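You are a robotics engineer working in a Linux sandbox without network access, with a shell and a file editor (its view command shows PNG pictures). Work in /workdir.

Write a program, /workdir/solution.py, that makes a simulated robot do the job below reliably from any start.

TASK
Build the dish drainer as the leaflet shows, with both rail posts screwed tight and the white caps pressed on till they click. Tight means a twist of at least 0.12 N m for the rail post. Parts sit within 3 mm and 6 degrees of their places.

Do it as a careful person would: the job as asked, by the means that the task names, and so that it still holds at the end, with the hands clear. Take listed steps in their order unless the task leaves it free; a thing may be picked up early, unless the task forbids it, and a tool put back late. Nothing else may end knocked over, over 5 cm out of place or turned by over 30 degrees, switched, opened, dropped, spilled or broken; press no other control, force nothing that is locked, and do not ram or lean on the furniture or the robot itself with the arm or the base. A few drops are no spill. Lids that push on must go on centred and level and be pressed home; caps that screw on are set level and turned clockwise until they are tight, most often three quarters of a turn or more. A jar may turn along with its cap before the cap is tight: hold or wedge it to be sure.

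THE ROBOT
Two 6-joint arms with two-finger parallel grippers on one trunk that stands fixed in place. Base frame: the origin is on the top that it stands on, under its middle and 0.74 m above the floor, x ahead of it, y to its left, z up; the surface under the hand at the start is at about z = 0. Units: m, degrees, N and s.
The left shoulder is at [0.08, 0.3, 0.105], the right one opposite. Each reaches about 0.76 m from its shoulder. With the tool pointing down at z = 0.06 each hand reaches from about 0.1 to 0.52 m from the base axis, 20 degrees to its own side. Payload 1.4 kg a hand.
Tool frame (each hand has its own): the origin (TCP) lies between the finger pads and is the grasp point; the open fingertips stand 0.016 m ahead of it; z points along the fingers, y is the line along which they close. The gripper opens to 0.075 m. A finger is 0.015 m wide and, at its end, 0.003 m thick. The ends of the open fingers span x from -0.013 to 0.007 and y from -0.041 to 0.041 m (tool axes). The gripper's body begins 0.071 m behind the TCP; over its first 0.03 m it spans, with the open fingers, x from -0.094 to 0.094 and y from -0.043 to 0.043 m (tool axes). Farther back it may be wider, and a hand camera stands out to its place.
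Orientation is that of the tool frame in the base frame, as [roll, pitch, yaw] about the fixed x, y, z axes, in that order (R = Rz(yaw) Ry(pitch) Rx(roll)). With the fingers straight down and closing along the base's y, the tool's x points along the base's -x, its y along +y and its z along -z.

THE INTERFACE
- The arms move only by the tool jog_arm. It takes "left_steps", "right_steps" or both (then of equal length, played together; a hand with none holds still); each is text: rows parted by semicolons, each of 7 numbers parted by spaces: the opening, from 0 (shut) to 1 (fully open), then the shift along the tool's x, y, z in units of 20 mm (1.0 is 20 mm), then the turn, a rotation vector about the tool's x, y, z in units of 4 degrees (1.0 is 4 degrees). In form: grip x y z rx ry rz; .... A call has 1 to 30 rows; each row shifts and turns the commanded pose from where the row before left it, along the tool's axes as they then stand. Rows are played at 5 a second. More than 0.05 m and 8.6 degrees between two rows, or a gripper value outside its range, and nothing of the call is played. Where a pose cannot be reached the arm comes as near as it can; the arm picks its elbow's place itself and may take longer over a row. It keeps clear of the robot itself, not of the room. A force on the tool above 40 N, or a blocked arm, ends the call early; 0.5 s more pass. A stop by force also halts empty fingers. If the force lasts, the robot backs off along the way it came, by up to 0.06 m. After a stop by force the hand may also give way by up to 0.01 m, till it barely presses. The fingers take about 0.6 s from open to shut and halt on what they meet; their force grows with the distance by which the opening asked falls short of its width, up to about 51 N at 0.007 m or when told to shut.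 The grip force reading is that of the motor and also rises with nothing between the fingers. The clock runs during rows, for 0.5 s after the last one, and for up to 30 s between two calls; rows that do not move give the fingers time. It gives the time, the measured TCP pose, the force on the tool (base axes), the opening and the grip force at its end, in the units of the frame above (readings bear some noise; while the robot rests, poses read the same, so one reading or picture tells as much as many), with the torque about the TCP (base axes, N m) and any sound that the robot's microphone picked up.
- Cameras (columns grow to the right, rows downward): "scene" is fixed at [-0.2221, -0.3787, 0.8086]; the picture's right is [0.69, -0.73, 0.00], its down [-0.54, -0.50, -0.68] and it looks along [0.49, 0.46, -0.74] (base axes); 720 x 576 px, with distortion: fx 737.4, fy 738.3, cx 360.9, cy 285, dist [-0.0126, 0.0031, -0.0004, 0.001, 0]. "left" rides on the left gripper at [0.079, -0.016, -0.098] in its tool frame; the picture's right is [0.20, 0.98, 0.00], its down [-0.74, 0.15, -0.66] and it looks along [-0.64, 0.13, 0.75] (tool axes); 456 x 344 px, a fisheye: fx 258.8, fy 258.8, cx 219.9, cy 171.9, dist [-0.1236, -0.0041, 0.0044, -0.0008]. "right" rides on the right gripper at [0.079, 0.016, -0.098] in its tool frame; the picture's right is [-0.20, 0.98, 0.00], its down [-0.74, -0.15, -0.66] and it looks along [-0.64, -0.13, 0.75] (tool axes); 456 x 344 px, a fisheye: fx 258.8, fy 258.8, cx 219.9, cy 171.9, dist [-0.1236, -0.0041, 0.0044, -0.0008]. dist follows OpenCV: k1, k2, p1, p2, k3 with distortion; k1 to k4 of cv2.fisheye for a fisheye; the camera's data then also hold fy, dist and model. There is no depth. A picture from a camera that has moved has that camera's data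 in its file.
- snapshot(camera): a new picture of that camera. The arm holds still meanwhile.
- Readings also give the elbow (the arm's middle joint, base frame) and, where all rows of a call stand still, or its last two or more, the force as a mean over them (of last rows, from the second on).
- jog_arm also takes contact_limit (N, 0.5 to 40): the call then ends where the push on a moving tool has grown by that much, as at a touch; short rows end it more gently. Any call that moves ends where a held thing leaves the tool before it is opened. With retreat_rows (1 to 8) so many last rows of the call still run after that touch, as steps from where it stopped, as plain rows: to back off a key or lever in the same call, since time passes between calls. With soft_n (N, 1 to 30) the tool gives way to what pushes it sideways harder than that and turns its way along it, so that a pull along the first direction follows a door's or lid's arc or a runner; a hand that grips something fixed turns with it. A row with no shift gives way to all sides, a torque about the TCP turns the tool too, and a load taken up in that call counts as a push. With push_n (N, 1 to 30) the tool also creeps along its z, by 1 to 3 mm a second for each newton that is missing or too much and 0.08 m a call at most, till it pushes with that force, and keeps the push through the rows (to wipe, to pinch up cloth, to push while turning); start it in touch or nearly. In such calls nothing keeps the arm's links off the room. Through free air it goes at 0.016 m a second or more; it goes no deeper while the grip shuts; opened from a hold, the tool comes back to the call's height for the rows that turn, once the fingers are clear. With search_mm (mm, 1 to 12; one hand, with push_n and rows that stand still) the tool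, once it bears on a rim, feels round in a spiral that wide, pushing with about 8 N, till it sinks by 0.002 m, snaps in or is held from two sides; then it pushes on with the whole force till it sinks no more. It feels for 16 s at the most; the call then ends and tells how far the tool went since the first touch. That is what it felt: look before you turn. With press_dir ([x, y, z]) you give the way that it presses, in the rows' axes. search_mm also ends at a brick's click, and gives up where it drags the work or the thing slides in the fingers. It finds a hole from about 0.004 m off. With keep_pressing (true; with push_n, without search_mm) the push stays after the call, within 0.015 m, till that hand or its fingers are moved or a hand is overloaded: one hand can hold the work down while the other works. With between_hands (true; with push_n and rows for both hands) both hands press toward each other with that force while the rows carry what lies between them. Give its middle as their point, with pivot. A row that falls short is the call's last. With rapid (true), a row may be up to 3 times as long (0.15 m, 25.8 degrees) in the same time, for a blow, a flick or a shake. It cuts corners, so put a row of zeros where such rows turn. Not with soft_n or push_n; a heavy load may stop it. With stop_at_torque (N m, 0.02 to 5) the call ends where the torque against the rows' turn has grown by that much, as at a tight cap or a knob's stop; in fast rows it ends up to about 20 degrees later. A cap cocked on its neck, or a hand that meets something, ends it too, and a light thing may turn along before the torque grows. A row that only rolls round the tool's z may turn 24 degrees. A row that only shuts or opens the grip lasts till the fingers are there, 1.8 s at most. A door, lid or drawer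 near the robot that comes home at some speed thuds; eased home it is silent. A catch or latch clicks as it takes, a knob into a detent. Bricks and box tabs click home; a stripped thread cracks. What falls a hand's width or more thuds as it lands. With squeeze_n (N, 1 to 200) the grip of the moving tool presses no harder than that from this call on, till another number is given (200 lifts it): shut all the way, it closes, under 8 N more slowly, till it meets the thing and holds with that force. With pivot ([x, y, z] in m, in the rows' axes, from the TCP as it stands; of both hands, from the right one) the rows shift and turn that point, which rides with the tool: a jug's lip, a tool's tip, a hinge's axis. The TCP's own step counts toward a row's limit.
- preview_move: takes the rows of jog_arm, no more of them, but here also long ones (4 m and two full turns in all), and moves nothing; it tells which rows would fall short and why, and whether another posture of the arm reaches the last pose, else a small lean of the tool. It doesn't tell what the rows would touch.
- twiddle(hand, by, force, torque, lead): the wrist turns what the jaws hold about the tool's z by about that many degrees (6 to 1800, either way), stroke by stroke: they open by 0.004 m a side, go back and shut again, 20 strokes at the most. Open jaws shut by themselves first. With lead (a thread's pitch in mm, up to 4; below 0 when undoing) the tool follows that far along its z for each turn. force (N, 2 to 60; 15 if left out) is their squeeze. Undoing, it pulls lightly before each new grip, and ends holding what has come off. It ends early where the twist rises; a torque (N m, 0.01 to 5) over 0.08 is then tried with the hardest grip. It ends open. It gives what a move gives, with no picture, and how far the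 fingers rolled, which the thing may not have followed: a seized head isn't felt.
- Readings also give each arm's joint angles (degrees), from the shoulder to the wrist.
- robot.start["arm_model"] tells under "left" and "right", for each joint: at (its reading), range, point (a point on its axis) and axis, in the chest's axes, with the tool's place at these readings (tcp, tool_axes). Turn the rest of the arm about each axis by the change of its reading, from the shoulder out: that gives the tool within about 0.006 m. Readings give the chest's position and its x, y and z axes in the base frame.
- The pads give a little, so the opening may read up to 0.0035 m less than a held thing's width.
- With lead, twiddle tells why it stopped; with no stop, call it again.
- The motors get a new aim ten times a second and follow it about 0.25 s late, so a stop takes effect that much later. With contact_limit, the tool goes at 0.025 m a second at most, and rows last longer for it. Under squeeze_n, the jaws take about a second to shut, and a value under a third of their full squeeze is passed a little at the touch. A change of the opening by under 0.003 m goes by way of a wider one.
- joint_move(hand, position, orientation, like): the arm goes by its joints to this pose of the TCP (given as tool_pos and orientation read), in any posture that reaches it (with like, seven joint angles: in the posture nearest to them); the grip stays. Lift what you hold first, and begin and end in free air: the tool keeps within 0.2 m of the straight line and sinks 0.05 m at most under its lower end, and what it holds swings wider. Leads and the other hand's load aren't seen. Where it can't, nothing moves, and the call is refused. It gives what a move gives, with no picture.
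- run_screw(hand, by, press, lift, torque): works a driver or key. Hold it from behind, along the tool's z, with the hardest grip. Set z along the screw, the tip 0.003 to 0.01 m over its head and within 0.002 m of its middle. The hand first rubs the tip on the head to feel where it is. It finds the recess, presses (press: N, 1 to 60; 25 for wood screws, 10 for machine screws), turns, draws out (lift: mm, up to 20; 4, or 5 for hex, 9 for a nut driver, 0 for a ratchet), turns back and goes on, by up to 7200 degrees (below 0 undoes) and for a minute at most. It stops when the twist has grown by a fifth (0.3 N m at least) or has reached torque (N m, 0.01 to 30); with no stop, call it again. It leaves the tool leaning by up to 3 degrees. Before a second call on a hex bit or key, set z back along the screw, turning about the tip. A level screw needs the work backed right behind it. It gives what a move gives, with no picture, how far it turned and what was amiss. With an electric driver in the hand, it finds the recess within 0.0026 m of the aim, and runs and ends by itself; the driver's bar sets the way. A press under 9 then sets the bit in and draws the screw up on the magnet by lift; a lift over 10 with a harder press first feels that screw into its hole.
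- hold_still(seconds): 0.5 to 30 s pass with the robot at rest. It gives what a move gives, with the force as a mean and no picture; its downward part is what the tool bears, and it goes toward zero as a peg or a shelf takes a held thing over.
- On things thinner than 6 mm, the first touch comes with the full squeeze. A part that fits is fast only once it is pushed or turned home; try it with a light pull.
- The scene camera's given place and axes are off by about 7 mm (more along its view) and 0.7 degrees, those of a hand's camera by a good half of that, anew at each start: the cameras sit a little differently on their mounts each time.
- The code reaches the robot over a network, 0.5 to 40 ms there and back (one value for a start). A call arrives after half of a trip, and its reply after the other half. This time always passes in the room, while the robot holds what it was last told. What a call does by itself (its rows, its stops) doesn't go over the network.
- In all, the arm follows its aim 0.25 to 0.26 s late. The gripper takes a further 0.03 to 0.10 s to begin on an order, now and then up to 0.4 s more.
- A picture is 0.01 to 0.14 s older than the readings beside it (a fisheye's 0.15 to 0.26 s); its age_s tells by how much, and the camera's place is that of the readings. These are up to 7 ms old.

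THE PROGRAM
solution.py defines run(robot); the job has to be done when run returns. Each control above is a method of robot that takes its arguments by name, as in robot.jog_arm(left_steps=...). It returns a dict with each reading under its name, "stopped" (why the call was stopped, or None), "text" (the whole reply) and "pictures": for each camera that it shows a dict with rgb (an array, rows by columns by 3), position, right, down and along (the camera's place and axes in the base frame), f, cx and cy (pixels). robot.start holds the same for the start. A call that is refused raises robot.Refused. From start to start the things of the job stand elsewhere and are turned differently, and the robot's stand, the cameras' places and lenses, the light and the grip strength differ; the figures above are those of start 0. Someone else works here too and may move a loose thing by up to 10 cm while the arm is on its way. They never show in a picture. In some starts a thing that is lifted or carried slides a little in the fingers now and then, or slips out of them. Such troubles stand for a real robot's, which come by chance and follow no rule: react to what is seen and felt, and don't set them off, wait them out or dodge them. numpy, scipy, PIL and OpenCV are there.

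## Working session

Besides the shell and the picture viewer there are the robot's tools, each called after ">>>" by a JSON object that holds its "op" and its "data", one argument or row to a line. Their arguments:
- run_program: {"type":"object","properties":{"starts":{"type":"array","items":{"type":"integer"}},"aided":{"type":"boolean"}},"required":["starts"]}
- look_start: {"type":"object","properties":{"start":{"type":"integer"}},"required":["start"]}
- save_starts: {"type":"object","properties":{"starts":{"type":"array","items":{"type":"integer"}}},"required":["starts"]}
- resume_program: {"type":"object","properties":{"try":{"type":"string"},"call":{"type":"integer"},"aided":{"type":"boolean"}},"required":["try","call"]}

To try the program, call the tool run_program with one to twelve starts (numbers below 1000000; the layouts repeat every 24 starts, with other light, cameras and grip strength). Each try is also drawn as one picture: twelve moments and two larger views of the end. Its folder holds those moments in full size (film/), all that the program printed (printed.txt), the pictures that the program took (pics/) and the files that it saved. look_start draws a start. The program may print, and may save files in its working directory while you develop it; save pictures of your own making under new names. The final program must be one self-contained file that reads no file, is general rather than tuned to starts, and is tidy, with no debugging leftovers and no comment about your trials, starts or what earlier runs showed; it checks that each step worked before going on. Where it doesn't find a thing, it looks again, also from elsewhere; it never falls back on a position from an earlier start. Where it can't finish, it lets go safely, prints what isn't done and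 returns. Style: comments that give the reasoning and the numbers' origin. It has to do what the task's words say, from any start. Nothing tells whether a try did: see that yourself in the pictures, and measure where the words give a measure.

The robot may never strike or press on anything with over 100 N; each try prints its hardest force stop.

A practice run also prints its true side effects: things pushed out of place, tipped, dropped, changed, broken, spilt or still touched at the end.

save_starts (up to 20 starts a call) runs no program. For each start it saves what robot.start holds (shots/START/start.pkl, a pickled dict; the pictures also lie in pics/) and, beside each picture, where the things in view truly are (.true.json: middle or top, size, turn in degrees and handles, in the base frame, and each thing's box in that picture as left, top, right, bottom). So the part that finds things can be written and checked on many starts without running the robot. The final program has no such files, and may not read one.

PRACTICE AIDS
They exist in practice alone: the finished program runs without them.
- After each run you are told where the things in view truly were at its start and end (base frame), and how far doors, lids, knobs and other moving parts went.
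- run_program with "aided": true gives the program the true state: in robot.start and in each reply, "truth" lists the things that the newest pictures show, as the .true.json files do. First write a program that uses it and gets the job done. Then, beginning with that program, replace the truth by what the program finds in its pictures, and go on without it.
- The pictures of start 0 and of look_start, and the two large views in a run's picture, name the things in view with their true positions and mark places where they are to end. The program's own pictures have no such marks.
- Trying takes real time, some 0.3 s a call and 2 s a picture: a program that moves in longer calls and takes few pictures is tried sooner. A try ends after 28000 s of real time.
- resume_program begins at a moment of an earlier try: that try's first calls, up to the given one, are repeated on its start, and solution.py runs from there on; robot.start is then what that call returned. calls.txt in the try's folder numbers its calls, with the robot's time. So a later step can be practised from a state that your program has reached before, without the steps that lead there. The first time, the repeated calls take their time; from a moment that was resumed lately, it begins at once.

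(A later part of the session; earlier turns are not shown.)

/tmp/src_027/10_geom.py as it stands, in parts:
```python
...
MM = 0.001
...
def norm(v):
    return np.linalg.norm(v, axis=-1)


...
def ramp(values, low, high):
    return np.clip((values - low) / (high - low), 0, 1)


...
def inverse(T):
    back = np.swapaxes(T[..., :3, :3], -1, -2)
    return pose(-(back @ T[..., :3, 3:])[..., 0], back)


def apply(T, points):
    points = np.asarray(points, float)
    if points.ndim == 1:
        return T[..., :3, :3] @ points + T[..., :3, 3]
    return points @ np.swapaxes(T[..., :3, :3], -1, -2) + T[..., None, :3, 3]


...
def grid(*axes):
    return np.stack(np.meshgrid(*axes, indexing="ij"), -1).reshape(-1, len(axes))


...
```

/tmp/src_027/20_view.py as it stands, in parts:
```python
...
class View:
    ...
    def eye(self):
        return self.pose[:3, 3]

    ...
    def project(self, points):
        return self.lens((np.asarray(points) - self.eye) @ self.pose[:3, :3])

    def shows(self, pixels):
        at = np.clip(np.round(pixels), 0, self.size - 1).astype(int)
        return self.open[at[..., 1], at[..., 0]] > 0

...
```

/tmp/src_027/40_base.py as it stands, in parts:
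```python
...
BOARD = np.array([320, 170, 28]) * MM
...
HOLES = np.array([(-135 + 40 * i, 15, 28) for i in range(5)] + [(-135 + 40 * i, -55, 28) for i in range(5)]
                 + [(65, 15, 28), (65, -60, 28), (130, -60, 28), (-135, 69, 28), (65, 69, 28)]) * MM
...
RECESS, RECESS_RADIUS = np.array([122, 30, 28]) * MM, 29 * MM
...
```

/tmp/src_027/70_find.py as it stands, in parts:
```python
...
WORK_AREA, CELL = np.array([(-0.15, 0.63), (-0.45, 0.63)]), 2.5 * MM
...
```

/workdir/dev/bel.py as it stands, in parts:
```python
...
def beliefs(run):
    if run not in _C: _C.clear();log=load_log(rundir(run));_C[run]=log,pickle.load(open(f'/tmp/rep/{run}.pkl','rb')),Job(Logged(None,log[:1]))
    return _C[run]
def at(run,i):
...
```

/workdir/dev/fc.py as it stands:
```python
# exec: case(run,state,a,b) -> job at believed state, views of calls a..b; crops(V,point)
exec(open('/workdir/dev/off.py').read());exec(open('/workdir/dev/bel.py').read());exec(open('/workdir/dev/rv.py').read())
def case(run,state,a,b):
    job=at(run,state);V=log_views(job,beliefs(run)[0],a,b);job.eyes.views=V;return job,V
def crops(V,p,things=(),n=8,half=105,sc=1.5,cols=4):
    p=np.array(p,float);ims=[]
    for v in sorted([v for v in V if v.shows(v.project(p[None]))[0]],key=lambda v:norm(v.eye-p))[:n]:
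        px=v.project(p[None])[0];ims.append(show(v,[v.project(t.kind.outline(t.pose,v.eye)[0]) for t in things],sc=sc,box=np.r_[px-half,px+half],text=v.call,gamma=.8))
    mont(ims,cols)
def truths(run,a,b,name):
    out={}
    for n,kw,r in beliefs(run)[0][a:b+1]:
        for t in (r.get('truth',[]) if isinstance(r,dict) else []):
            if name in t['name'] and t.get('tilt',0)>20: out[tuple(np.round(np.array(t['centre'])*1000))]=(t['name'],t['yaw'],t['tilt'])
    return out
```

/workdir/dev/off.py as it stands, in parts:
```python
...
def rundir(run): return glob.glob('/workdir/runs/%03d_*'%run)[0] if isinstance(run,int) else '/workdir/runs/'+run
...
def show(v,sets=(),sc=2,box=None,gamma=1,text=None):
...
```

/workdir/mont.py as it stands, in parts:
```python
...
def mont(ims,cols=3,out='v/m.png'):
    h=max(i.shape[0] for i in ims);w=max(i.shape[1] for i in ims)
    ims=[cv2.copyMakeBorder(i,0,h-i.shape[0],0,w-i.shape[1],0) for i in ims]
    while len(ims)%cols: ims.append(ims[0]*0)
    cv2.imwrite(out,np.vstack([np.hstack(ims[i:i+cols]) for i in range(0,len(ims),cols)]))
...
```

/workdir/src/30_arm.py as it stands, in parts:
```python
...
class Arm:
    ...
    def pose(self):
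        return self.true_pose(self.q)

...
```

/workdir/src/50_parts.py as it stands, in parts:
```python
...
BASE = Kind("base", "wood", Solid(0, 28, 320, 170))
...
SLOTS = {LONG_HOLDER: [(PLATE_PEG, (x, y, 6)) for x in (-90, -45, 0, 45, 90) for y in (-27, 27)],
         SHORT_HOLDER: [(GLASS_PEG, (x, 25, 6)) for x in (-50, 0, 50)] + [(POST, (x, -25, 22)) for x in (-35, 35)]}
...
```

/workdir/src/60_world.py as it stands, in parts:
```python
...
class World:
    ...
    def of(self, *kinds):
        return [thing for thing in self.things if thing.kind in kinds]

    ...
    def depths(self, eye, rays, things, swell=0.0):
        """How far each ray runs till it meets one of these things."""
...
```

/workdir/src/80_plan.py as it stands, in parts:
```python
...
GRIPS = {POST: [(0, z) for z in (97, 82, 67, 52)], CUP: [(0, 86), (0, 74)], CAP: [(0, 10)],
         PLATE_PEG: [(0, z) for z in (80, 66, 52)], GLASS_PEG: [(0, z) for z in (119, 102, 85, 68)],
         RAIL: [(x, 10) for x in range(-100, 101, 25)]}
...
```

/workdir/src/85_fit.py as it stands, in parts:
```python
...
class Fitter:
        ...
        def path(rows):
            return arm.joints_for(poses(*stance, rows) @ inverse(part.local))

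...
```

>>> {"op": "run_program", "data": {
  "starts": [0,1,2,3,4,6,8,9,11,13,17,22],
  "aided": true
}}

```text
start 0: the program ran to its end; ended at 912 s after 463 calls; force stops 0; side effects: none; picture: runs/029_start0/film.png
truly, at the start (base frame, m): drainer base middle [0.385, 0.076, 0.014], turned -91.0 degrees; plate peg middle [0.253, 0.38, 0.054], turned -83.0 degrees; plate peg middle [0.298, 0.385, 0.054], turned -83.0 degrees; plate peg middle [0.343, 0.391, 0.054], turned -83.0 degrees; plate peg middle [0.387, 0.397, 0.054], turned -83.0 degrees; plate peg middle [0.432, 0.403, 0.054], turned -83.0 degrees; plate peg middle [0.26, 0.326, 0.054], turned -83.0 degrees; plate peg middle [0.305, 0.332, 0.054], turned -83.0 degrees; plate peg middle [0.349, 0.338, 0.054], turned -83.0 degrees; plate peg middle [0.394, 0.343, 0.054], turned -83.0 degrees; plate peg middle [0.439, 0.349, 0.054], turned -83.0 degrees; glass peg middle [0.34, -0.137, 0.074], turned -110.0 degrees; glass peg middle [0.387, -0.154, 0.074], turned -110.0 degrees; glass peg middle [0.434, -0.171, 0.074], turned -110.0 degrees; cloth rail middle [0.245, 0.108, 0.008], turned -92.0 degrees; cutlery cup middle [0.045, -0.093, 0.05], turned 99.0 degrees
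truly, at the end (base frame, m): drainer base middle [0.385, 0.076, 0.014], turned -91.0 degrees; plate peg middle [0.253, 0.38, 0.054], turned -83.0 degrees; plate peg middle [0.298, 0.385, 0.054], turned -83.0 degrees; plate peg middle [0.342, 0.391, 0.054], turned -83.0 degrees; plate peg middle [0.387, 0.397, 0.054], turned -83.0 degrees; plate peg middle [0.432, 0.403, 0.054], turned -83.0 degrees; plate peg middle [0.254, 0.034, 0.006], turned 9.0 degrees; plate peg middle [0.305, 0.332, 0.054], turned -83.0 degrees; plate peg middle [0.349, 0.338, 0.054], turned -83.0 degrees; plate peg middle [0.394, 0.343, 0.054], turned -83.0 degrees; plate peg middle [0.439, 0.349, 0.054], turned -83.0 degrees; glass peg middle [0.416, -0.006, 0.034], turned -3.0 degrees; glass peg middle [0.387, -0.154, 0.074], turned -110.0 degrees; glass peg middle [0.434, -0.171, 0.074], turned -110.0 degrees; cloth rail middle [0.386, 0.09, 0.036], turned -89.0 degrees; cutlery cup middle [0.191, -0.154, 0.028], turned 44.0 degrees

start 1: the program ran to its end; ended at 737 s after 370 calls; force stops 0; side effects: none; picture: runs/029_start1/film.png
truly, at the start (base frame, m): drainer base middle [0.372, 0.199, 0.014], turned -85.0 degrees; plate peg middle [0.248, 0.473, 0.054], turned -89.0 degrees; plate peg middle [0.293, 0.474, 0.054], turned -89.0 degrees; plate peg middle [0.338, 0.475, 0.054], turned -89.0 degrees; plate peg middle [0.383, 0.476, 0.054], turned -89.0 degrees; plate peg middle [0.428, 0.477, 0.054], turned -89.0 degrees; plate peg middle [0.249, 0.419, 0.054], turned -89.0 degrees; plate peg middle [0.294, 0.42, 0.054], turned -89.0 degrees; plate peg middle [0.339, 0.421, 0.054], turned -89.0 degrees; plate peg middle [0.384, 0.422, 0.054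], turned -89.0 degrees; plate peg middle [0.429, 0.423, 0.054], turned -89.0 degrees; glass peg middle [0.325, -0.023, 0.074], turned -88.0 degrees; glass peg middle [0.375, -0.021, 0.074], turned -88.0 degrees; glass peg middle [0.424, -0.019, 0.074], turned -88.0 degrees; cloth rail middle [0.202, 0.26, 0.008], turned -77.0 degrees; cutlery cup middle [0.206, -0.058, 0.05], turned -136.0 degrees
truly, at the end (base frame, m): drainer base middle [0.372, 0.199, 0.014], turned -85.0 degrees; plate peg middle [0.248, 0.473, 0.054], turned -89.0 degrees; plate peg middle [0.293, 0.474, 0.054], turned -89.0 degrees; plate peg middle [0.338, 0.475, 0.054], turned -89.0 degrees; plate peg middle [0.383, 0.476, 0.054], turned -89.0 degrees; plate peg middle [0.428, 0.477, 0.054], turned -89.0 degrees; plate peg middle [0.348, 0.282, 0.034], turned -132.0 degrees; plate peg middle [0.294, 0.42, 0.054], turned -89.0 degrees; plate peg middle [0.339, 0.421, 0.054], turned -89.0 degrees; plate peg middle [0.384, 0.422, 0.054], turned -89.0 degrees; plate peg middle [0.429, 0.423, 0.054], turned -89.0 degrees; glass peg middle [0.375, -0.021, 0.074], turned -88.0 degrees; glass peg middle [0.425, -0.019, 0.074], turned -88.0 degrees; cloth rail middle [0.164, 0.323, 0.024], turned -127.0 degrees; cutlery cup middle [0.34, 0.171, 0.056], turned 170.0 degrees; peg cap middle [0.033, 0.117, 0.011], turned -140.0 degrees

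start 2: the program ran to its end; ended at 887 s after 441 calls; force stops 0; side effects: none; picture: runs/029_start2/film.png
truly, at the start (base frame, m): drainer base middle [0.363, 0.114, 0.014], turned -92.0 degrees; plate peg middle [0.248, 0.403, 0.054], turned -99.0 degrees; plate peg middle [0.293, 0.396, 0.054], turned -99.0 degrees; plate peg middle [0.337, 0.389, 0.054], turned -99.0 degrees; plate peg middle [0.382, 0.382, 0.054], turned -99.0 degrees; plate peg middle [0.426, 0.375, 0.054], turned -99.0 degrees; plate peg middle [0.24, 0.35, 0.054], turned -99.0 degrees; plate peg middle [0.284, 0.343, 0.054], turned -99.0 degrees; plate peg middle [0.329, 0.336, 0.054], turned -99.0 degrees; plate peg middle [0.373, 0.328, 0.054], turned -99.0 degrees; plate peg middle [0.413, 0.317, 0.054], turned -98.0 degrees; glass peg middle [0.265, -0.13, 0.074], turned -92.0 degrees; glass peg middle [0.315, -0.132, 0.074], turned -92.0 degrees; glass peg middle [0.365, -0.133, 0.074], turned -92.0 degrees; cloth rail middle [0.225, 0.046, 0.008], turned -96.0 degrees; cutlery cup middle [0.16, -0.125, 0.05], turned -3.0 degrees
truly, at the end (base frame, m): drainer base middle [0.363, 0.114, 0.014], turned -92.0 degrees; plate peg middle [0.248, 0.403, 0.054], turned -99.0 degrees; plate peg middle [0.293, 0.396, 0.054], turned -99.0 degrees; plate peg middle [0.337, 0.389, 0.054], turned -99.0 degrees; plate peg middle [0.382, 0.382, 0.054], turned -99.0 degrees; plate peg middle [0.426, 0.375, 0.054], turned -99.0 degrees; plate peg middle [0.34, 0.198, 0.034], turned 26.0 degrees; plate peg middle [0.284, 0.343, 0.054], turned -99.0 degrees; plate peg middle [0.329, 0.336, 0.054], turned -99.0 degrees; plate peg middle [0.373, 0.328, 0.054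], turned -99.0 degrees; plate peg middle [0.413, 0.317, 0.054], turned -98.0 degrees; glass peg middle [0.222, 0.06, 0.006], turned -14.0 degrees; glass peg middle [0.314, -0.132, 0.074], turned -91.0 degrees; glass peg middle [0.364, -0.133, 0.074], turned -91.0 degrees; cloth rail middle [0.356, 0.038, 0.036], turned -82.0 degrees; cutlery cup middle [0.445, -0.104, 0.028], turned -1.0 degrees

start 3: the program ran to its end; ended at 717 s after 360 calls; force stops 0; side effects: none; picture: runs/029_start3/film.png
truly, at the start (base frame, m): drainer base middle [0.392, 0.104, 0.014], turned -90.0 degrees; plate peg middle [0.192, 0.424, 0.054], turned -101.0 degrees; plate peg middle [0.236, 0.415, 0.054], turned -101.0 degrees; plate peg middle [0.28, 0.406, 0.054], turned -101.0 degrees; plate peg middle [0.325, 0.397, 0.054], turned -101.0 degrees; plate peg middle [0.369, 0.388, 0.054], turned -101.0 degrees; plate peg middle [0.182, 0.371, 0.054], turned -101.0 degrees; plate peg middle [0.226, 0.362, 0.054], turned -101.0 degrees; plate peg middle [0.27, 0.353, 0.054], turned -101.0 degrees; plate peg middle [0.314, 0.344, 0.054], turned -101.0 degrees; plate peg middle [0.358, 0.335, 0.054], turned -101.0 degrees; glass peg middle [0.301, -0.109, 0.074], turned -105.0 degrees; glass peg middle [0.349, -0.122, 0.074], turned -105.0 degrees; glass peg middle [0.397, -0.135, 0.074], turned -105.0 degrees; cloth rail middle [0.236, 0.156, 0.008], turned -93.0 degrees; cutlery cup middle [0.14, -0.028, 0.05], turned 151.0 degrees
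truly, at the end (base frame, m): drainer base middle [0.392, 0.104, 0.014], turned -90.0 degrees; plate peg middle [0.192, 0.424, 0.054], turned -101.0 degrees; plate peg middle [0.236, 0.415, 0.054], turned -101.0 degrees; plate peg middle [0.28, 0.406, 0.054], turned -101.0 degrees; plate peg middle [0.324, 0.397, 0.054], turned -101.0 degrees; plate peg middle [0.369, 0.388, 0.054], turned -101.0 degrees; plate peg middle [0.181, 0.371, 0.054], turned -101.0 degrees; plate peg middle [0.334, 0.295, 0.006], turned -98.0 degrees; plate peg middle [0.27, 0.353, 0.054], turned -101.0 degrees; plate peg middle [0.314, 0.344, 0.054], turned -101.0 degrees; plate peg middle [0.358, 0.335, 0.054], turned -101.0 degrees; glass peg middle [0.384, 0.07, 0.034], turned -165.0 degrees; glass peg middle [0.348, -0.122, 0.074], turned -105.0 degrees; glass peg middle [0.396, -0.134, 0.074], turned -105.0 degrees; cloth rail middle [0.308, 0.149, 0.036], turned -93.0 degrees; cutlery cup middle [0.256, -0.017, 0.05], turned 171.0 degrees

start 4: the program ran to its end; ended at 751 s after 371 calls; force stops 0; side effects: none; picture: runs/029_start4/film.png
truly, at the start (base frame, m): drainer base middle [0.366, 0.061, 0.014], turned -97.0 degrees; plate peg middle [0.216, 0.336, 0.054], turned -80.0 degrees; plate peg middle [0.26, 0.344, 0.054], turned -80.0 degrees; plate peg middle [0.304, 0.352, 0.054], turned -80.0 degrees; plate peg middle [0.349, 0.36, 0.054], turned -80.0 degrees; plate peg middle [0.393, 0.368, 0.054], turned -80.0 degrees; plate peg middle [0.225, 0.283, 0.054], turned -80.0 degrees; plate peg middle [0.27, 0.291, 0.054], turned -80.0 degrees; plate peg middle [0.314, 0.299, 0.054], turned -80.0 degrees; plate peg middle [0.358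, 0.307, 0.054], turned -80.0 degrees; plate peg middle [0.403, 0.315, 0.054], turned -80.0 degrees; glass peg middle [0.339, -0.232, 0.074], turned -91.0 degrees; glass peg middle [0.389, -0.232, 0.074], turned -91.0 degrees; glass peg middle [0.439, -0.233, 0.074], turned -91.0 degrees; cloth rail middle [0.144, 0.107, 0.008], turned -74.0 degrees; cutlery cup middle [0.266, -0.194, 0.05], turned 6.0 degrees
truly, at the end (base frame, m): drainer base middle [0.366, 0.061, 0.014], turned -97.0 degrees; plate peg middle [0.216, 0.336, 0.054], turned -80.0 degrees; plate peg middle [0.26, 0.344, 0.054], turned -80.0 degrees; plate peg middle [0.304, 0.352, 0.054], turned -80.0 degrees; plate peg middle [0.348, 0.36, 0.054], turned -80.0 degrees; plate peg middle [0.393, 0.368, 0.054], turned -80.0 degrees; plate peg middle [0.359, 0.13, 0.034], turned -128.0 degrees; plate peg middle [0.27, 0.291, 0.054], turned -80.0 degrees; plate peg middle [0.314, 0.299, 0.054], turned -80.0 degrees; plate peg middle [0.358, 0.307, 0.054], turned -80.0 degrees; plate peg middle [0.402, 0.315, 0.054], turned -80.0 degrees; glass peg middle [0.384, -0.005, 0.034], turned -7.0 degrees; glass peg middle [0.389, -0.233, 0.074], turned -90.0 degrees; glass peg middle [0.439, -0.233, 0.074], turned -90.0 degrees; cloth rail middle [0.415, 0.111, 0.036], turned -95.0 degrees; cutlery cup middle [0.241, -0.157, 0.028], turned 151.0 degrees

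start 6: the program ran to its end; ended at 753 s after 369 calls; force stops 0; side effects: none; picture: runs/029_start6/film.png
truly, at the start (base frame, m): drainer base middle [0.333, 0.087, 0.014], turned -90.0 degrees; plate peg middle [0.28, 0.403, 0.054], turned -91.0 degrees; plate peg middle [0.325, 0.401, 0.054], turned -91.0 degrees; plate peg middle [0.37, 0.4, 0.054], turned -91.0 degrees; plate peg middle [0.415, 0.399, 0.054], turned -91.0 degrees; plate peg middle [0.279, 0.349, 0.054], turned -91.0 degrees; plate peg middle [0.324, 0.348, 0.054], turned -91.0 degrees; plate peg middle [0.369, 0.346, 0.054], turned -91.0 degrees; plate peg middle [0.414, 0.345, 0.054], turned -91.0 degrees; plate peg middle [0.459, 0.344, 0.054], turned -91.0 degrees; glass peg middle [0.289, -0.116, 0.074], turned -90.0 degrees; glass peg middle [0.339, -0.116, 0.074], turned -90.0 degrees; glass peg middle [0.389, -0.116, 0.074], turned -90.0 degrees; cloth rail middle [0.083, 0.189, 0.008], turned 170.0 degrees; cutlery cup middle [0.185, -0.22, 0.05], turned -166.0 degrees; peg cap middle [0.451, -0.153, 0.011], turned -173.0 degrees
truly, at the end (base frame, m): drainer base middle [0.333, 0.087, 0.014], turned -90.0 degrees; plate peg middle [0.28, 0.403, 0.054], turned -91.0 degrees; plate peg middle [0.325, 0.402, 0.054], turned -91.0 degrees; plate peg middle [0.37, 0.4, 0.054], turned -91.0 degrees; plate peg middle [0.415, 0.399, 0.054], turned -91.0 degrees; plate peg middle [0.46, 0.398, 0.054], turned -91.0 degrees; plate peg middle [0.394, 0.28, 0.006], turned -132.0 degrees; plate peg middle [0.324, 0.348, 0.054], turned -91.0 degrees; plate peg middle [0.369, 0.346, 0.054], turned -91.0 degrees; plate peg middle [0.414, 0.345, 0.054],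 turned -91.0 degrees; plate peg middle [0.459, 0.344, 0.054], turned -91.0 degrees; glass peg middle [0.369, 0.074, 0.034], turned -16.0 degrees; glass peg middle [0.339, -0.116, 0.074], turned -90.0 degrees; glass peg middle [0.389, -0.116, 0.074], turned -90.0 degrees; cloth rail middle [0.193, 0.107, 0.025], turned -133.0 degrees; cutlery cup middle [0.152, -0.022, 0.028], turned -90.0 degrees

start 8: the program ran to its end; ended at 680 s after 350 calls; force stops 0; side effects: none; picture: runs/029_start8/film.png
truly, at the start (base frame, m): drainer base middle [0.346, 0.171, 0.014], turned -91.0 degrees; plate peg middle [0.259, 0.492, 0.054], turned -70.0 degrees; plate peg middle [0.301, 0.507, 0.054], turned -70.0 degrees; plate peg middle [0.344, 0.522, 0.054], turned -70.0 degrees; plate peg middle [0.386, 0.537, 0.054], turned -70.0 degrees; plate peg middle [0.428, 0.552, 0.054], turned -70.0 degrees; plate peg middle [0.277, 0.441, 0.054], turned -70.0 degrees; plate peg middle [0.319, 0.456, 0.054], turned -70.0 degrees; plate peg middle [0.362, 0.471, 0.054], turned -70.0 degrees; plate peg middle [0.404, 0.486, 0.054], turned -70.0 degrees; plate peg middle [0.446, 0.502, 0.054], turned -70.0 degrees; glass peg middle [0.355, -0.071, 0.074], turned -96.0 degrees; glass peg middle [0.405, -0.076, 0.074], turned -96.0 degrees; glass peg middle [0.455, -0.081, 0.074], turned -96.0 degrees; cloth rail middle [0.173, 0.373, 0.008], turned -92.0 degrees; cutlery cup middle [0.107, -0.076, 0.05], turned 165.0 degrees
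truly, at the end (base frame, m): drainer base middle [0.346, 0.171, 0.014], turned -91.0 degrees; plate peg middle [0.259, 0.492, 0.054], turned -70.0 degrees; glass peg middle [0.314, 0.09, 0.034], turned 14.0 degrees; glass peg middle [0.405, -0.076, 0.074], turned -96.0 degrees; glass peg middle [0.455, -0.081, 0.074], turned -96.0 degrees; cloth rail middle [0.218, 0.389, 0.02], turned -96.0 degrees; cutlery cup middle [0.29, -0.032, 0.028], turned 105.0 degrees; peg cap middle [0.06, 0.086, 0.011], turned -66.0 degrees; peg cap middle [0.103, 0.172, 0.011], turned -108.0 degrees; rail post middle [0.394, 0.007, 0.038], turned 147.0 degrees; rail post middle [0.434, -0.129, 0.084], turned -96.0 degrees

start 9: the program ran to its end; ended at 737 s after 367 calls; force stops 0; side effects: none; picture: runs/029_start9/film.png
truly, at the start (base frame, m): drainer base middle [0.368, 0.114, 0.014], turned -93.0 degrees; plate peg middle [0.235, 0.414, 0.054], turned -99.0 degrees; plate peg middle [0.279, 0.407, 0.054], turned -99.0 degrees; plate peg middle [0.324, 0.4, 0.054], turned -99.0 degrees; plate peg middle [0.368, 0.394, 0.054], turned -99.0 degrees; plate peg middle [0.413, 0.387, 0.054], turned -99.0 degrees; plate peg middle [0.226, 0.36, 0.054], turned -99.0 degrees; plate peg middle [0.271, 0.354, 0.054], turned -99.0 degrees; plate peg middle [0.315, 0.347, 0.054], turned -99.0 degrees; plate peg middle [0.36, 0.34, 0.054], turned -99.0 degrees; plate peg middle [0.4, 0.338, 0.054], turned -99.0 degrees; glass peg middle [0.336, -0.109, 0.074], turned -92.0 degrees; glass peg middle [0.386, -0.111, 0.074], turned -92.0 degrees; glass peg middle [0.436, -0.113, 0.074], turned -92.0 degrees; cloth rail middle [0.164, 0.099, 0.008],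 turned -86.0 degrees; cutlery cup middle [0.54, -0.183, 0.05], turned 109.0 degrees
truly, at the end (base frame, m): drainer base middle [0.368, 0.114, 0.014], turned -93.0 degrees; plate peg middle [0.235, 0.414, 0.054], turned -99.0 degrees; plate peg middle [0.279, 0.407, 0.054], turned -99.0 degrees; plate peg middle [0.324, 0.4, 0.054], turned -99.0 degrees; plate peg middle [0.368, 0.394, 0.054], turned -99.0 degrees; plate peg middle [0.413, 0.387, 0.054], turned -99.0 degrees; plate peg middle [0.363, 0.145, 0.034], turned 39.0 degrees; plate peg middle [0.271, 0.354, 0.054], turned -99.0 degrees; plate peg middle [0.315, 0.347, 0.054], turned -99.0 degrees; plate peg middle [0.36, 0.34, 0.054], turned -99.0 degrees; plate peg middle [0.4, 0.338, 0.054], turned -99.0 degrees; glass peg middle [0.305, 0.051, 0.034], turned -150.0 degrees; glass peg middle [0.386, -0.111, 0.074], turned -92.0 degrees; glass peg middle [0.436, -0.113, 0.074], turned -92.0 degrees; cloth rail middle [0.179, 0.093, 0.008], turned -71.0 degrees; cutlery cup middle [0.624, -0.153, 0.028], turned 102.0 degrees

start 11: the program ran to its end; ended at 729 s after 368 calls; force stops 0; side effects: none; picture: runs/029_start11/film.png
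truly, at the start (base frame, m): drainer base middle [0.363, 0.072, 0.014], turned -85.0 degrees; plate peg middle [0.227, 0.35, 0.054], turned -70.0 degrees; plate peg middle [0.269, 0.366, 0.054], turned -70.0 degrees; plate peg middle [0.312, 0.381, 0.054], turned -70.0 degrees; plate peg middle [0.354, 0.397, 0.054], turned -70.0 degrees; plate peg middle [0.396, 0.412, 0.054], turned -70.0 degrees; plate peg middle [0.246, 0.3, 0.054], turned -70.0 degrees; plate peg middle [0.288, 0.315, 0.054], turned -70.0 degrees; plate peg middle [0.33, 0.33, 0.054], turned -70.0 degrees; plate peg middle [0.373, 0.346, 0.054], turned -70.0 degrees; plate peg middle [0.415, 0.361, 0.054], turned -70.0 degrees; glass peg middle [0.322, -0.181, 0.074], turned -71.0 degrees; glass peg middle [0.37, -0.164, 0.074], turned -71.0 degrees; glass peg middle [0.417, -0.148, 0.074], turned -71.0 degrees; cloth rail middle [0.133, 0.294, 0.008], turned 90.0 degrees; cutlery cup middle [0.185, -0.098, 0.05], turned 131.0 degrees
truly, at the end (base frame, m): drainer base middle [0.363, 0.072, 0.014], turned -85.0 degrees; plate peg middle [0.227, 0.351, 0.054], turned -70.0 degrees; plate peg middle [0.269, 0.366, 0.054], turned -70.0 degrees; plate peg middle [0.312, 0.381, 0.054], turned -70.0 degrees; plate peg middle [0.354, 0.397, 0.054], turned -70.0 degrees; plate peg middle [0.396, 0.412, 0.054], turned -70.0 degrees; plate peg middle [0.42, 0.293, 0.006], turned -149.0 degrees; plate peg middle [0.287, 0.315, 0.054], turned -70.0 degrees; plate peg middle [0.33, 0.331, 0.054], turned -70.0 degrees; plate peg middle [0.372, 0.346, 0.054], turned -70.0 degrees; plate peg middle [0.414, 0.361, 0.054], turned -70.0 degrees; glass peg middle [0.436, 0.017, 0.034], turned 118.0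 degrees; glass peg middle [0.369, -0.164, 0.074], turned -71.0 degrees; glass peg middle [0.417, -0.148, 0.074], turned -71.0 degrees; cloth rail middle [0.148, 0.266, 0.008], turned 90.0 degrees; cutlery cup middle [0.255, -0.065, 0.05], turned 125.0 degrees

start 13: the program ran to its end; ended at 987 s after 479 calls; force stops 0; side effects: none; picture: runs/029_start13/film.png
truly, at the start (base frame, m): drainer base middle [0.317, 0.069, 0.014], turned 90.0 degrees; plate peg middle [0.208, 0.341, 0.054], turned -90.0 degrees; plate peg middle [0.253, 0.341, 0.054], turned -90.0 degrees; plate peg middle [0.298, 0.341, 0.054], turned -90.0 degrees; plate peg middle [0.343, 0.342, 0.054], turned -90.0 degrees; plate peg middle [0.388, 0.342, 0.054], turned -90.0 degrees; plate peg middle [0.208, 0.287, 0.054], turned -90.0 degrees; plate peg middle [0.253, 0.287, 0.054], turned -90.0 degrees; plate peg middle [0.298, 0.287, 0.054], turned -90.0 degrees; plate peg middle [0.343, 0.288, 0.054], turned -90.0 degrees; plate peg middle [0.388, 0.288, 0.054], turned -90.0 degrees; glass peg middle [0.278, -0.169, 0.074], turned -96.0 degrees; glass peg middle [0.327, -0.174, 0.074], turned -96.0 degrees; glass peg middle [0.377, -0.179, 0.074], turned -96.0 degrees; cloth rail middle [0.076, 0.153, 0.008], turned 159.0 degrees; cutlery cup middle [0.146, -0.014, 0.05], turned 62.0 degrees
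truly, at the end (base frame, m): drainer base middle [0.317, 0.069, 0.014], turned 90.0 degrees; plate peg middle [0.256, 0.423, 0.053], turned -106.0 degrees; plate peg middle [0.299, 0.41, 0.054], turned -106.0 degrees; plate peg middle [0.332, 0.403, 0.054], turned -97.0 degrees; plate peg middle [0.388, 0.384, 0.055], turned -99.0 degrees; plate peg middle [0.422, 0.355, 0.054], turned -117.0 degrees; plate peg middle [0.239, 0.384, 0.054], turned -115.0 degrees; plate peg middle [0.27, 0.371, 0.053], turned -102.0 degrees; plate peg middle [0.291, 0.337, 0.055], turned -97.0 degrees; plate peg middle [0.362, 0.321, 0.054], turned -123.0 degrees; glass peg middle [0.398, 0.028, 0.034], turned 158.0 degrees; glass peg middle [0.334, -0.171, 0.074], turned -95.0 degrees; glass peg middle [0.378, -0.18, 0.074], turned -95.0 degrees; cloth rail middle [0.115, 0.132, 0.008], turned 148.0 degrees; cutlery cup middle [0.344, 0.349, 0.062], turned 163.0 degrees; peg cap middle [0.032, -0.076, 0.011], turned 165.0 degrees

start 17: the program ran to its end; ended at 700 s after 349 calls; force stops 0; side effects: none; picture: runs/029_start17/film.png
truly, at the start (base frame, m): drainer base middle [0.355, 0.082, 0.014], turned -87.0 degrees; plate peg middle [0.194, 0.354, 0.054], turned -93.0 degrees; plate peg middle [0.239, 0.351, 0.054], turned -93.0 degrees; plate peg middle [0.284, 0.349, 0.054], turned -93.0 degrees; plate peg middle [0.329, 0.347, 0.054], turned -93.0 degrees; plate peg middle [0.373, 0.345, 0.054], turned -93.0 degrees; plate peg middle [0.191, 0.3, 0.054], turned -93.0 degrees; plate peg middle [0.236, 0.298, 0.054], turned -93.0 degrees; plate peg middle [0.281, 0.295, 0.054], turned -93.0 degrees; plate peg middle [0.326, 0.293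, 0.054], turned -93.0 degrees; plate peg middle [0.371, 0.291, 0.054], turned -93.0 degrees; glass peg middle [0.372, -0.164, 0.074], turned -81.0 degrees; glass peg middle [0.421, -0.157, 0.074], turned -81.0 degrees; glass peg middle [0.47, -0.149, 0.074], turned -81.0 degrees; cloth rail middle [0.176, 0.433, 0.008], turned -6.0 degrees; cutlery cup middle [0.058, -0.109, 0.05], turned 159.0 degrees
truly, at the end (base frame, m): drainer base middle [0.355, 0.082, 0.014], turned -87.0 degrees; plate peg middle [0.194, 0.354, 0.054], turned -93.0 degrees; plate peg middle [0.239, 0.351, 0.054], turned -93.0 degrees; plate peg middle [0.329, 0.347, 0.054], turned -93.0 degrees; plate peg middle [0.373, 0.345, 0.054], turned -93.0 degrees; plate peg middle [0.227, 0.155, 0.006], turned 47.0 degrees; plate peg middle [0.236, 0.298, 0.054], turned -93.0 degrees; plate peg middle [0.281, 0.295, 0.054], turned -93.0 degrees; plate peg middle [0.326, 0.293, 0.054], turned -93.0 degrees; plate peg middle [0.371, 0.291, 0.054], turned -93.0 degrees; glass peg middle [0.315, -0.034, 0.034], turned -65.0 degrees; glass peg middle [0.421, -0.157, 0.074], turned -81.0 degrees; glass peg middle [0.47, -0.149, 0.074], turned -81.0 degrees; cloth rail middle [0.356, 0.395, 0.012], turned -10.0 degrees; cutlery cup middle [0.225, -0.122, 0.028], turned 63.0 degrees; peg cap middle [0.231, 0.005, 0.011], turned -93.0 degrees

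start 22: the program ran to its end; ended at 780 s after 388 calls; force stops 0; side effects: none; picture: runs/029_start22/film.png
truly, at the start (base frame, m): drainer base middle [0.373, 0.025, 0.014], turned 87.0 degrees; plate peg middle [0.185, 0.336, 0.054], turned -73.0 degrees; plate peg middle [0.228, 0.349, 0.054], turned -73.0 degrees; plate peg middle [0.271, 0.362, 0.054], turned -73.0 degrees; plate peg middle [0.314, 0.376, 0.054], turned -73.0 degrees; plate peg middle [0.357, 0.389, 0.054], turned -73.0 degrees; plate peg middle [0.2, 0.284, 0.054], turned -73.0 degrees; plate peg middle [0.243, 0.298, 0.054], turned -73.0 degrees; plate peg middle [0.286, 0.311, 0.054], turned -73.0 degrees; plate peg middle [0.329, 0.324, 0.054], turned -73.0 degrees; plate peg middle [0.372, 0.337, 0.054], turned -73.0 degrees; glass peg middle [0.315, -0.191, 0.074], turned -102.0 degrees; glass peg middle [0.364, -0.201, 0.074], turned -102.0 degrees; glass peg middle [0.413, -0.212, 0.074], turned -102.0 degrees; cloth rail middle [0.239, 0.1, 0.008], turned -84.0 degrees; cutlery cup middle [0.143, -0.114, 0.05], turned 140.0 degrees
truly, at the end (base frame, m): drainer base middle [0.373, 0.025, 0.014], turned 87.0 degrees; plate peg middle [0.185, 0.336, 0.054], turned -73.0 degrees; plate peg middle [0.227, 0.349, 0.054], turned -73.0 degrees; plate peg middle [0.27, 0.362, 0.054], turned -73.0 degrees; plate peg middle [0.313, 0.376, 0.054], turned -73.0 degrees; plate peg middle [0.356, 0.389, 0.054], turned -73.0 degrees; plate peg middle [0.336, 0.025, 0.034], turned -176.0 degrees; plate peg middle [0.244, 0.297, 0.054], turned -73.0 degrees; plate peg middle [0.286, 0.311, 0.054], turned -73.0 degrees; plate peg middle [0.329, 0.324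, 0.054], turned -73.0 degrees; plate peg middle [0.372, 0.337, 0.054], turned -73.0 degrees; glass peg middle [0.35, -0.108, 0.034], turned -168.0 degrees; glass peg middle [0.364, -0.201, 0.074], turned -102.0 degrees; glass peg middle [0.413, -0.211, 0.074], turned -102.0 degrees; cloth rail middle [0.263, 0.044, 0.008], turned -87.0 degrees; cutlery cup middle [0.14, -0.286, 0.028], turned -142.0 degrees
```

```bash
cd /workdir; ls -d runs/029_* | OMP_NUM_THREADS=1 xargs -P2 -n1 python3 dev/rep.py 2>&1 | tr '\n' ' '; cat >> dev/fc.py <<'EOF'
import re
KINDS={k.name:k for k in GRIPS}
def drops(run):
    out=[]
    for l in open(rundir(run)+'/out.txt'):
        m=re.match(r'\[(\d+)\] DROPPED ([a-z ]+) \[(.*)\]',l)
        if m: out.append([KINDS[m[2]],int(m[1]),None,np.array(m[3].split(),float)*MM])
        m=re.match(r'\[(\d+)\] TOURED',l)
        if m: out[-1][2]=int(m[1])
    return out
def true_drop(run,kind,a,b):
    log=beliefs(run)[0];job=at(run,b);best=None
    for n,kw,r in log[a+1:]:
        for t in (r.get('truth',[]) if isinstance(r,dict) else []):
            if kind.name in t['name'] and all(norm(p.middle-t['centre'])>.02 for p in job.world.of(kind)): return t
RUNS=sorted([os.path.basename(d) for d in glob.glob('/workdir/runs/029_*')],key=lambda r:int(r[9:]))
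EOF
python3 - <<'EOF'
exec(open('dev/fc.py').read())
for run in RUNS:
    s=run[9:]
    for kind,a,b,p in drops(run):
        t=true_drop(run,kind,a,b)
        s+=' | '+kind.name.split()[-1 if 'peg' not in kind.name else 0]+(' ?' if not t else ' d%d z%d t%d'%(norm((p-t['centre'])[:2])*1000,t['centre'][2]*1000,t['tilt']))
    print(s)
EOF
```

```text
029_start1 335 371 029_start0 426 464 029_start11 332 369 029_start13 445 480 029_start17 315 350 029_start2 407 442 029_start22 351 389 029_start3 326 361 029_start4 336 372 029_start6 334 370 029_start8 316 351 029_start9 331 368 0 | cup d113 z28 t90 | rail d19 z36 t0 | post ? | plate d218 z6 t90 | glass d26 z34 t90 | cap ?
1 | cup d105 z56 t90 | rail d13 z24 t92 | post ? | plate d11 z34 t90 | glass d103 z6 t90 | cap ?
2 | cup d54 z43 t90 | rail d60 z36 t0 | post ? | plate d8 z34 t90 | glass d6 z109 t19
3 | cup d48 z50 t0 | rail d25 z36 t0 | post ? | plate d48 z6 t90 | glass d14 z93 t22 | cap ?
4 | cup d106 z55 t39 | rail d24 z36 t0 | post ? | plate d20 z34 t90 | glass d11 z34 t90 | cap d50 z13 t69
6 | cup d155 z28 t90 | rail d40 z26 t11 | post ? | plate d87 z6 t90 | glass d59 z34 t90 | cap ?
8 | cup d24 z28 t90 | rail d48 z20 t11 | post ? | plate d16 z34 t90 | glass d13 z34 t90 | cap ?
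9 | cup d103 z28 t90 | rail d8 z8 t0 | post ? | plate d6 z34 t90 | glass d64 z34 t90 | cap ?
11 | cup d39 z50 t0 | rail d38 z8 t0 | post ? | plate d122 z6 t90 | glass d52 z34 t90 | cap ?
13 | cup d40 z79 t9 | rail d43 z8 t0 | post ? | glass d36 z34 t90 | cap ?
17 | cup d61 z28 t90 | rail d11 z12 t90 | post ? | plate d43 z6 t90 | glass d4 z95 t9 | cap ?
22 | cup d308 z28 t90 | rail d8 z8 t0 | post ? | plate d19 z34 t90 | glass d52 z34 t90 | cap ?
```

```bash
cd /workdir && sed -i 's/for n,kw,r in log\[a+1:\]:/for n,kw,r in log[b:]:/' dev/fc.py && python3 - <<'EOF'
exec(open('dev/fc.py').read())
ims=[]
for s in (0,1,6,8,17):
    run=f'029_start{s}';kind,a,b,p=drops(run)[0];t=true_drop(run,kind,a,b);job,V=case(run,b,a,b);p=np.array(t['centre'])
    vs=sorted([v for v in V if v.shows(v.project(p+.02*np.r_[np.eye(3),-np.eye(3)])).all()],key=lambda v:norm(v.eye-p));print(s,len(vs))
    for v in (vs*5)[:5]:
        px=v.project(p[None])[0];ims.append(show(v,sc=2.2,box=np.r_[px-[55,50],px+[55,50]],text=(s,v.call),gamma=.8))
mont(ims,5)
EOF
```

```text
0 6
1 5
6 6
8 8
17 8
```

View /workdir/v/m.png

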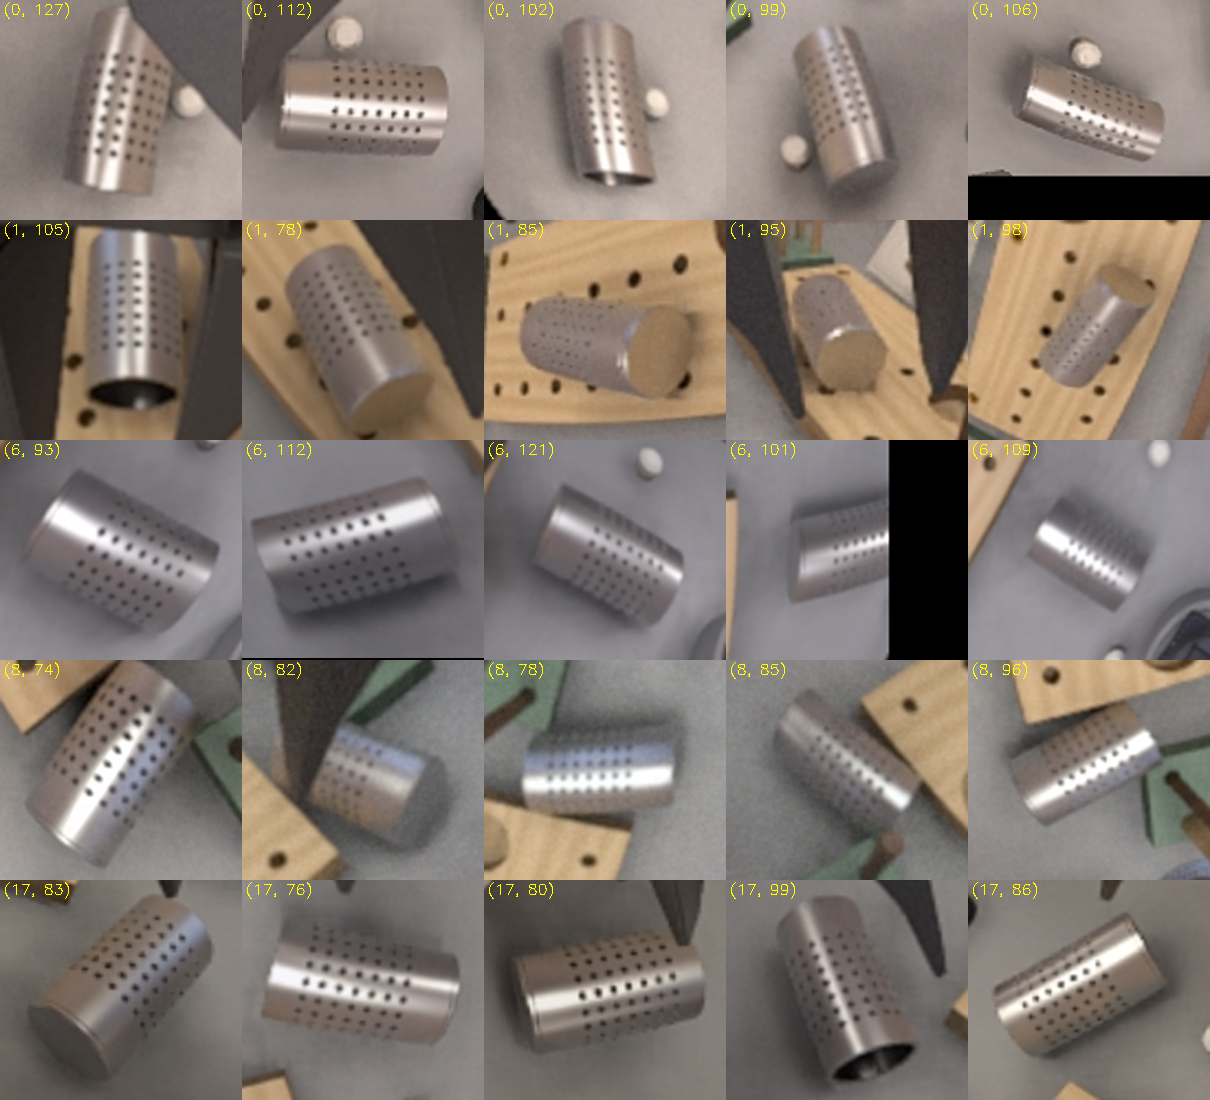

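```bash
cd /workdir && grep -n "HOLES\b.*=\|RECESS\|HOLE_RADIUS\|^BOARD\|def " src/40_base.py | head -20; cat > /tmp/f1.py <<'EOF'
exec(open('/workdir/dev/fc.py').read())
def backdrop(self,view):
    world=self.world
    rays=view.rays(np.stack(np.meshgrid(*[np.arange(1,size,3.) for size in view.size]),-1))
    base,=world.of(BASE)
    others=[t for t in world.things if t is not world.table and t is not base and t.kind not in SLOTS]
    free=np.isinf(world.depths(view.eye,rays,others+view.limbs,3*MM))
    def level(z): return view.eye+rays*((z-view.eye[2])/np.minimum(rays[...,2:],-1e-3))
    top=apply(inverse(base.pose),level(BOARD[2]).reshape(-1,3)).reshape(rays.shape)
    wooden=free&(np.abs(top[...,:2])<BASE.half[:2]-3*MM).all(-1)&(norm(top[...,None,:]-HOLES).min(-1)>10*MM)&(np.abs(norm(top-RECESS)-.025)>8*MM)
    g=level(0)[...,:2]
    plain=free&np.isinf(world.depths(view.eye,rays,[base],3*MM))&(g[...,0]>-.11)&(g[...,1]<world.unseen[0].pose[1,3]-.5+.03)
    return [cv2.resize(m.astype(np.float32),tuple(view.size)) for m in (plain,wooden)]
def topv(self,views,images,z):
    xs, ys = [np.arange(low, high, 4 * CELL) + 1.5 * CELL for low, high in WORK_AREA]
    points, total, weights = grid(xs, ys, [z]), 0, 0.1
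    def fine(values): return cv2.resize(values.reshape(len(xs), len(ys), -1).astype(np.float32), None, fx=4, fy=4)
    for view,(im,m) in zip(views,images):
        rays, pixels = points - view.eye, fine(view.project(points))
        weight = fine(np.clip(0.25 ** 2 * -rays[:, 2] / norm(rays) ** 3, 0, 1))*cv2.remap(m*view.open,pixels,None,1)
        total = total + weight * cv2.remap(im.astype(np.float32),pixels, None, cv2.INTER_LINEAR);weights = weights + weight
    return total / weights
def logs(e,v): return cv2.split(np.log((v.smooth + 4) / (e.grey[v.arm] + 4)).astype(np.float32))
if __name__=='__main__':
  ims=[]
  for run,k in (('029_start1',3),('029_start4',4),('029_start22',4),('027_start13',None)):
    a,b=(540,565) if k is None else drops(run)[k][1:3]
    job,V=case(run,b,a,b);e=job.eyes;t=time.time();B=[backdrop(e,v) for v in V];print(time.time()-t)
    def lum(v,m): g=logs(e,v)[1];return (g-cv2.GaussianBlur(g*m,(0,0),6)/(cv2.GaussianBlur(m,(0,0),6)+1e-3))*4
    def busy(v,m): return cv2.morphologyEx(ramp(cv2.morphologyEx(logs(e,v)[1],cv2.MORPH_GRADIENT,np.ones((3,3))),.06,.2)*m,cv2.MORPH_CLOSE,np.ones((13,13)))
    def red(v,m): r,g,b=logs(e,v);return (r-g)*2
    c=((job.survey.base.pose[:2,3]-WORK_AREA[:,0])/CELL).astype(int)
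    for f,z,o in ((lum,.038,.5),(busy,.034,0),(red,.034,0)):
        m=topv(e,V,[(f(v,b[1]*v.open),b[1]) for v,b in zip(V,B)],z)[c[0]-42:c[0]+42,c[1]-70:c[1]+70]+o
        ims.append(cv2.resize(cv2.cvtColor((np.clip(m,0,1)[::-1,::-1]*255).astype(np.uint8),cv2.COLOR_GRAY2BGR),None,fx=3,fy=3))
  mont(ims,3)
EOF
python3 /tmp/f1.py
```

```text
6:BOARD = np.array([320, 170, 28]) * MM
7:BACK_ROW, FRONT_ROW, GLASS_HOLES, POST_HOLES = range(0, 5), range(5, 10), range(10, 13), range(13, 15)
8:HOLES = np.array([(-135 + 40 * i, 15, 28) for i in range(5)] + [(-135 + 40 * i, -55, 28) for i in range(5)]
10:HOLE_RADIUS, INSERT_RADIUS = 6.2 * MM, 4.2 * MM
11:RECESS, RECESS_RADIUS = np.array([122, 30, 28]) * MM, 29 * MM
14:def join(*outlines):
18:def placed(T, outline):
22:def hole_outline(centre, radius, count=10):
27:def line_outline(a, b, outward, spacing):
32:def top_outline(size, spacing):
37:def dark_spots(view):
58:def match_holes(view):
99:    def __init__(self, arms, board):
105:    def board(self):
108:    def loosen(self, by):
112:    def replace(self, board):
116:    def update(self, view, board, information):
122:        def miss(x):
148:def fit_board(view, guess, empty=range(13), usable=None, reaches=(4, 2.5, 1.5)):
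149:    holes = [hole_outline(HOLES[k], INSERT_RADIUS if k in POST_HOLES else HOLE_RADIUS) for k in empty]
1.089512825012207
0.8054230213165283
0.8119564056396484
1.0949163436889648
```

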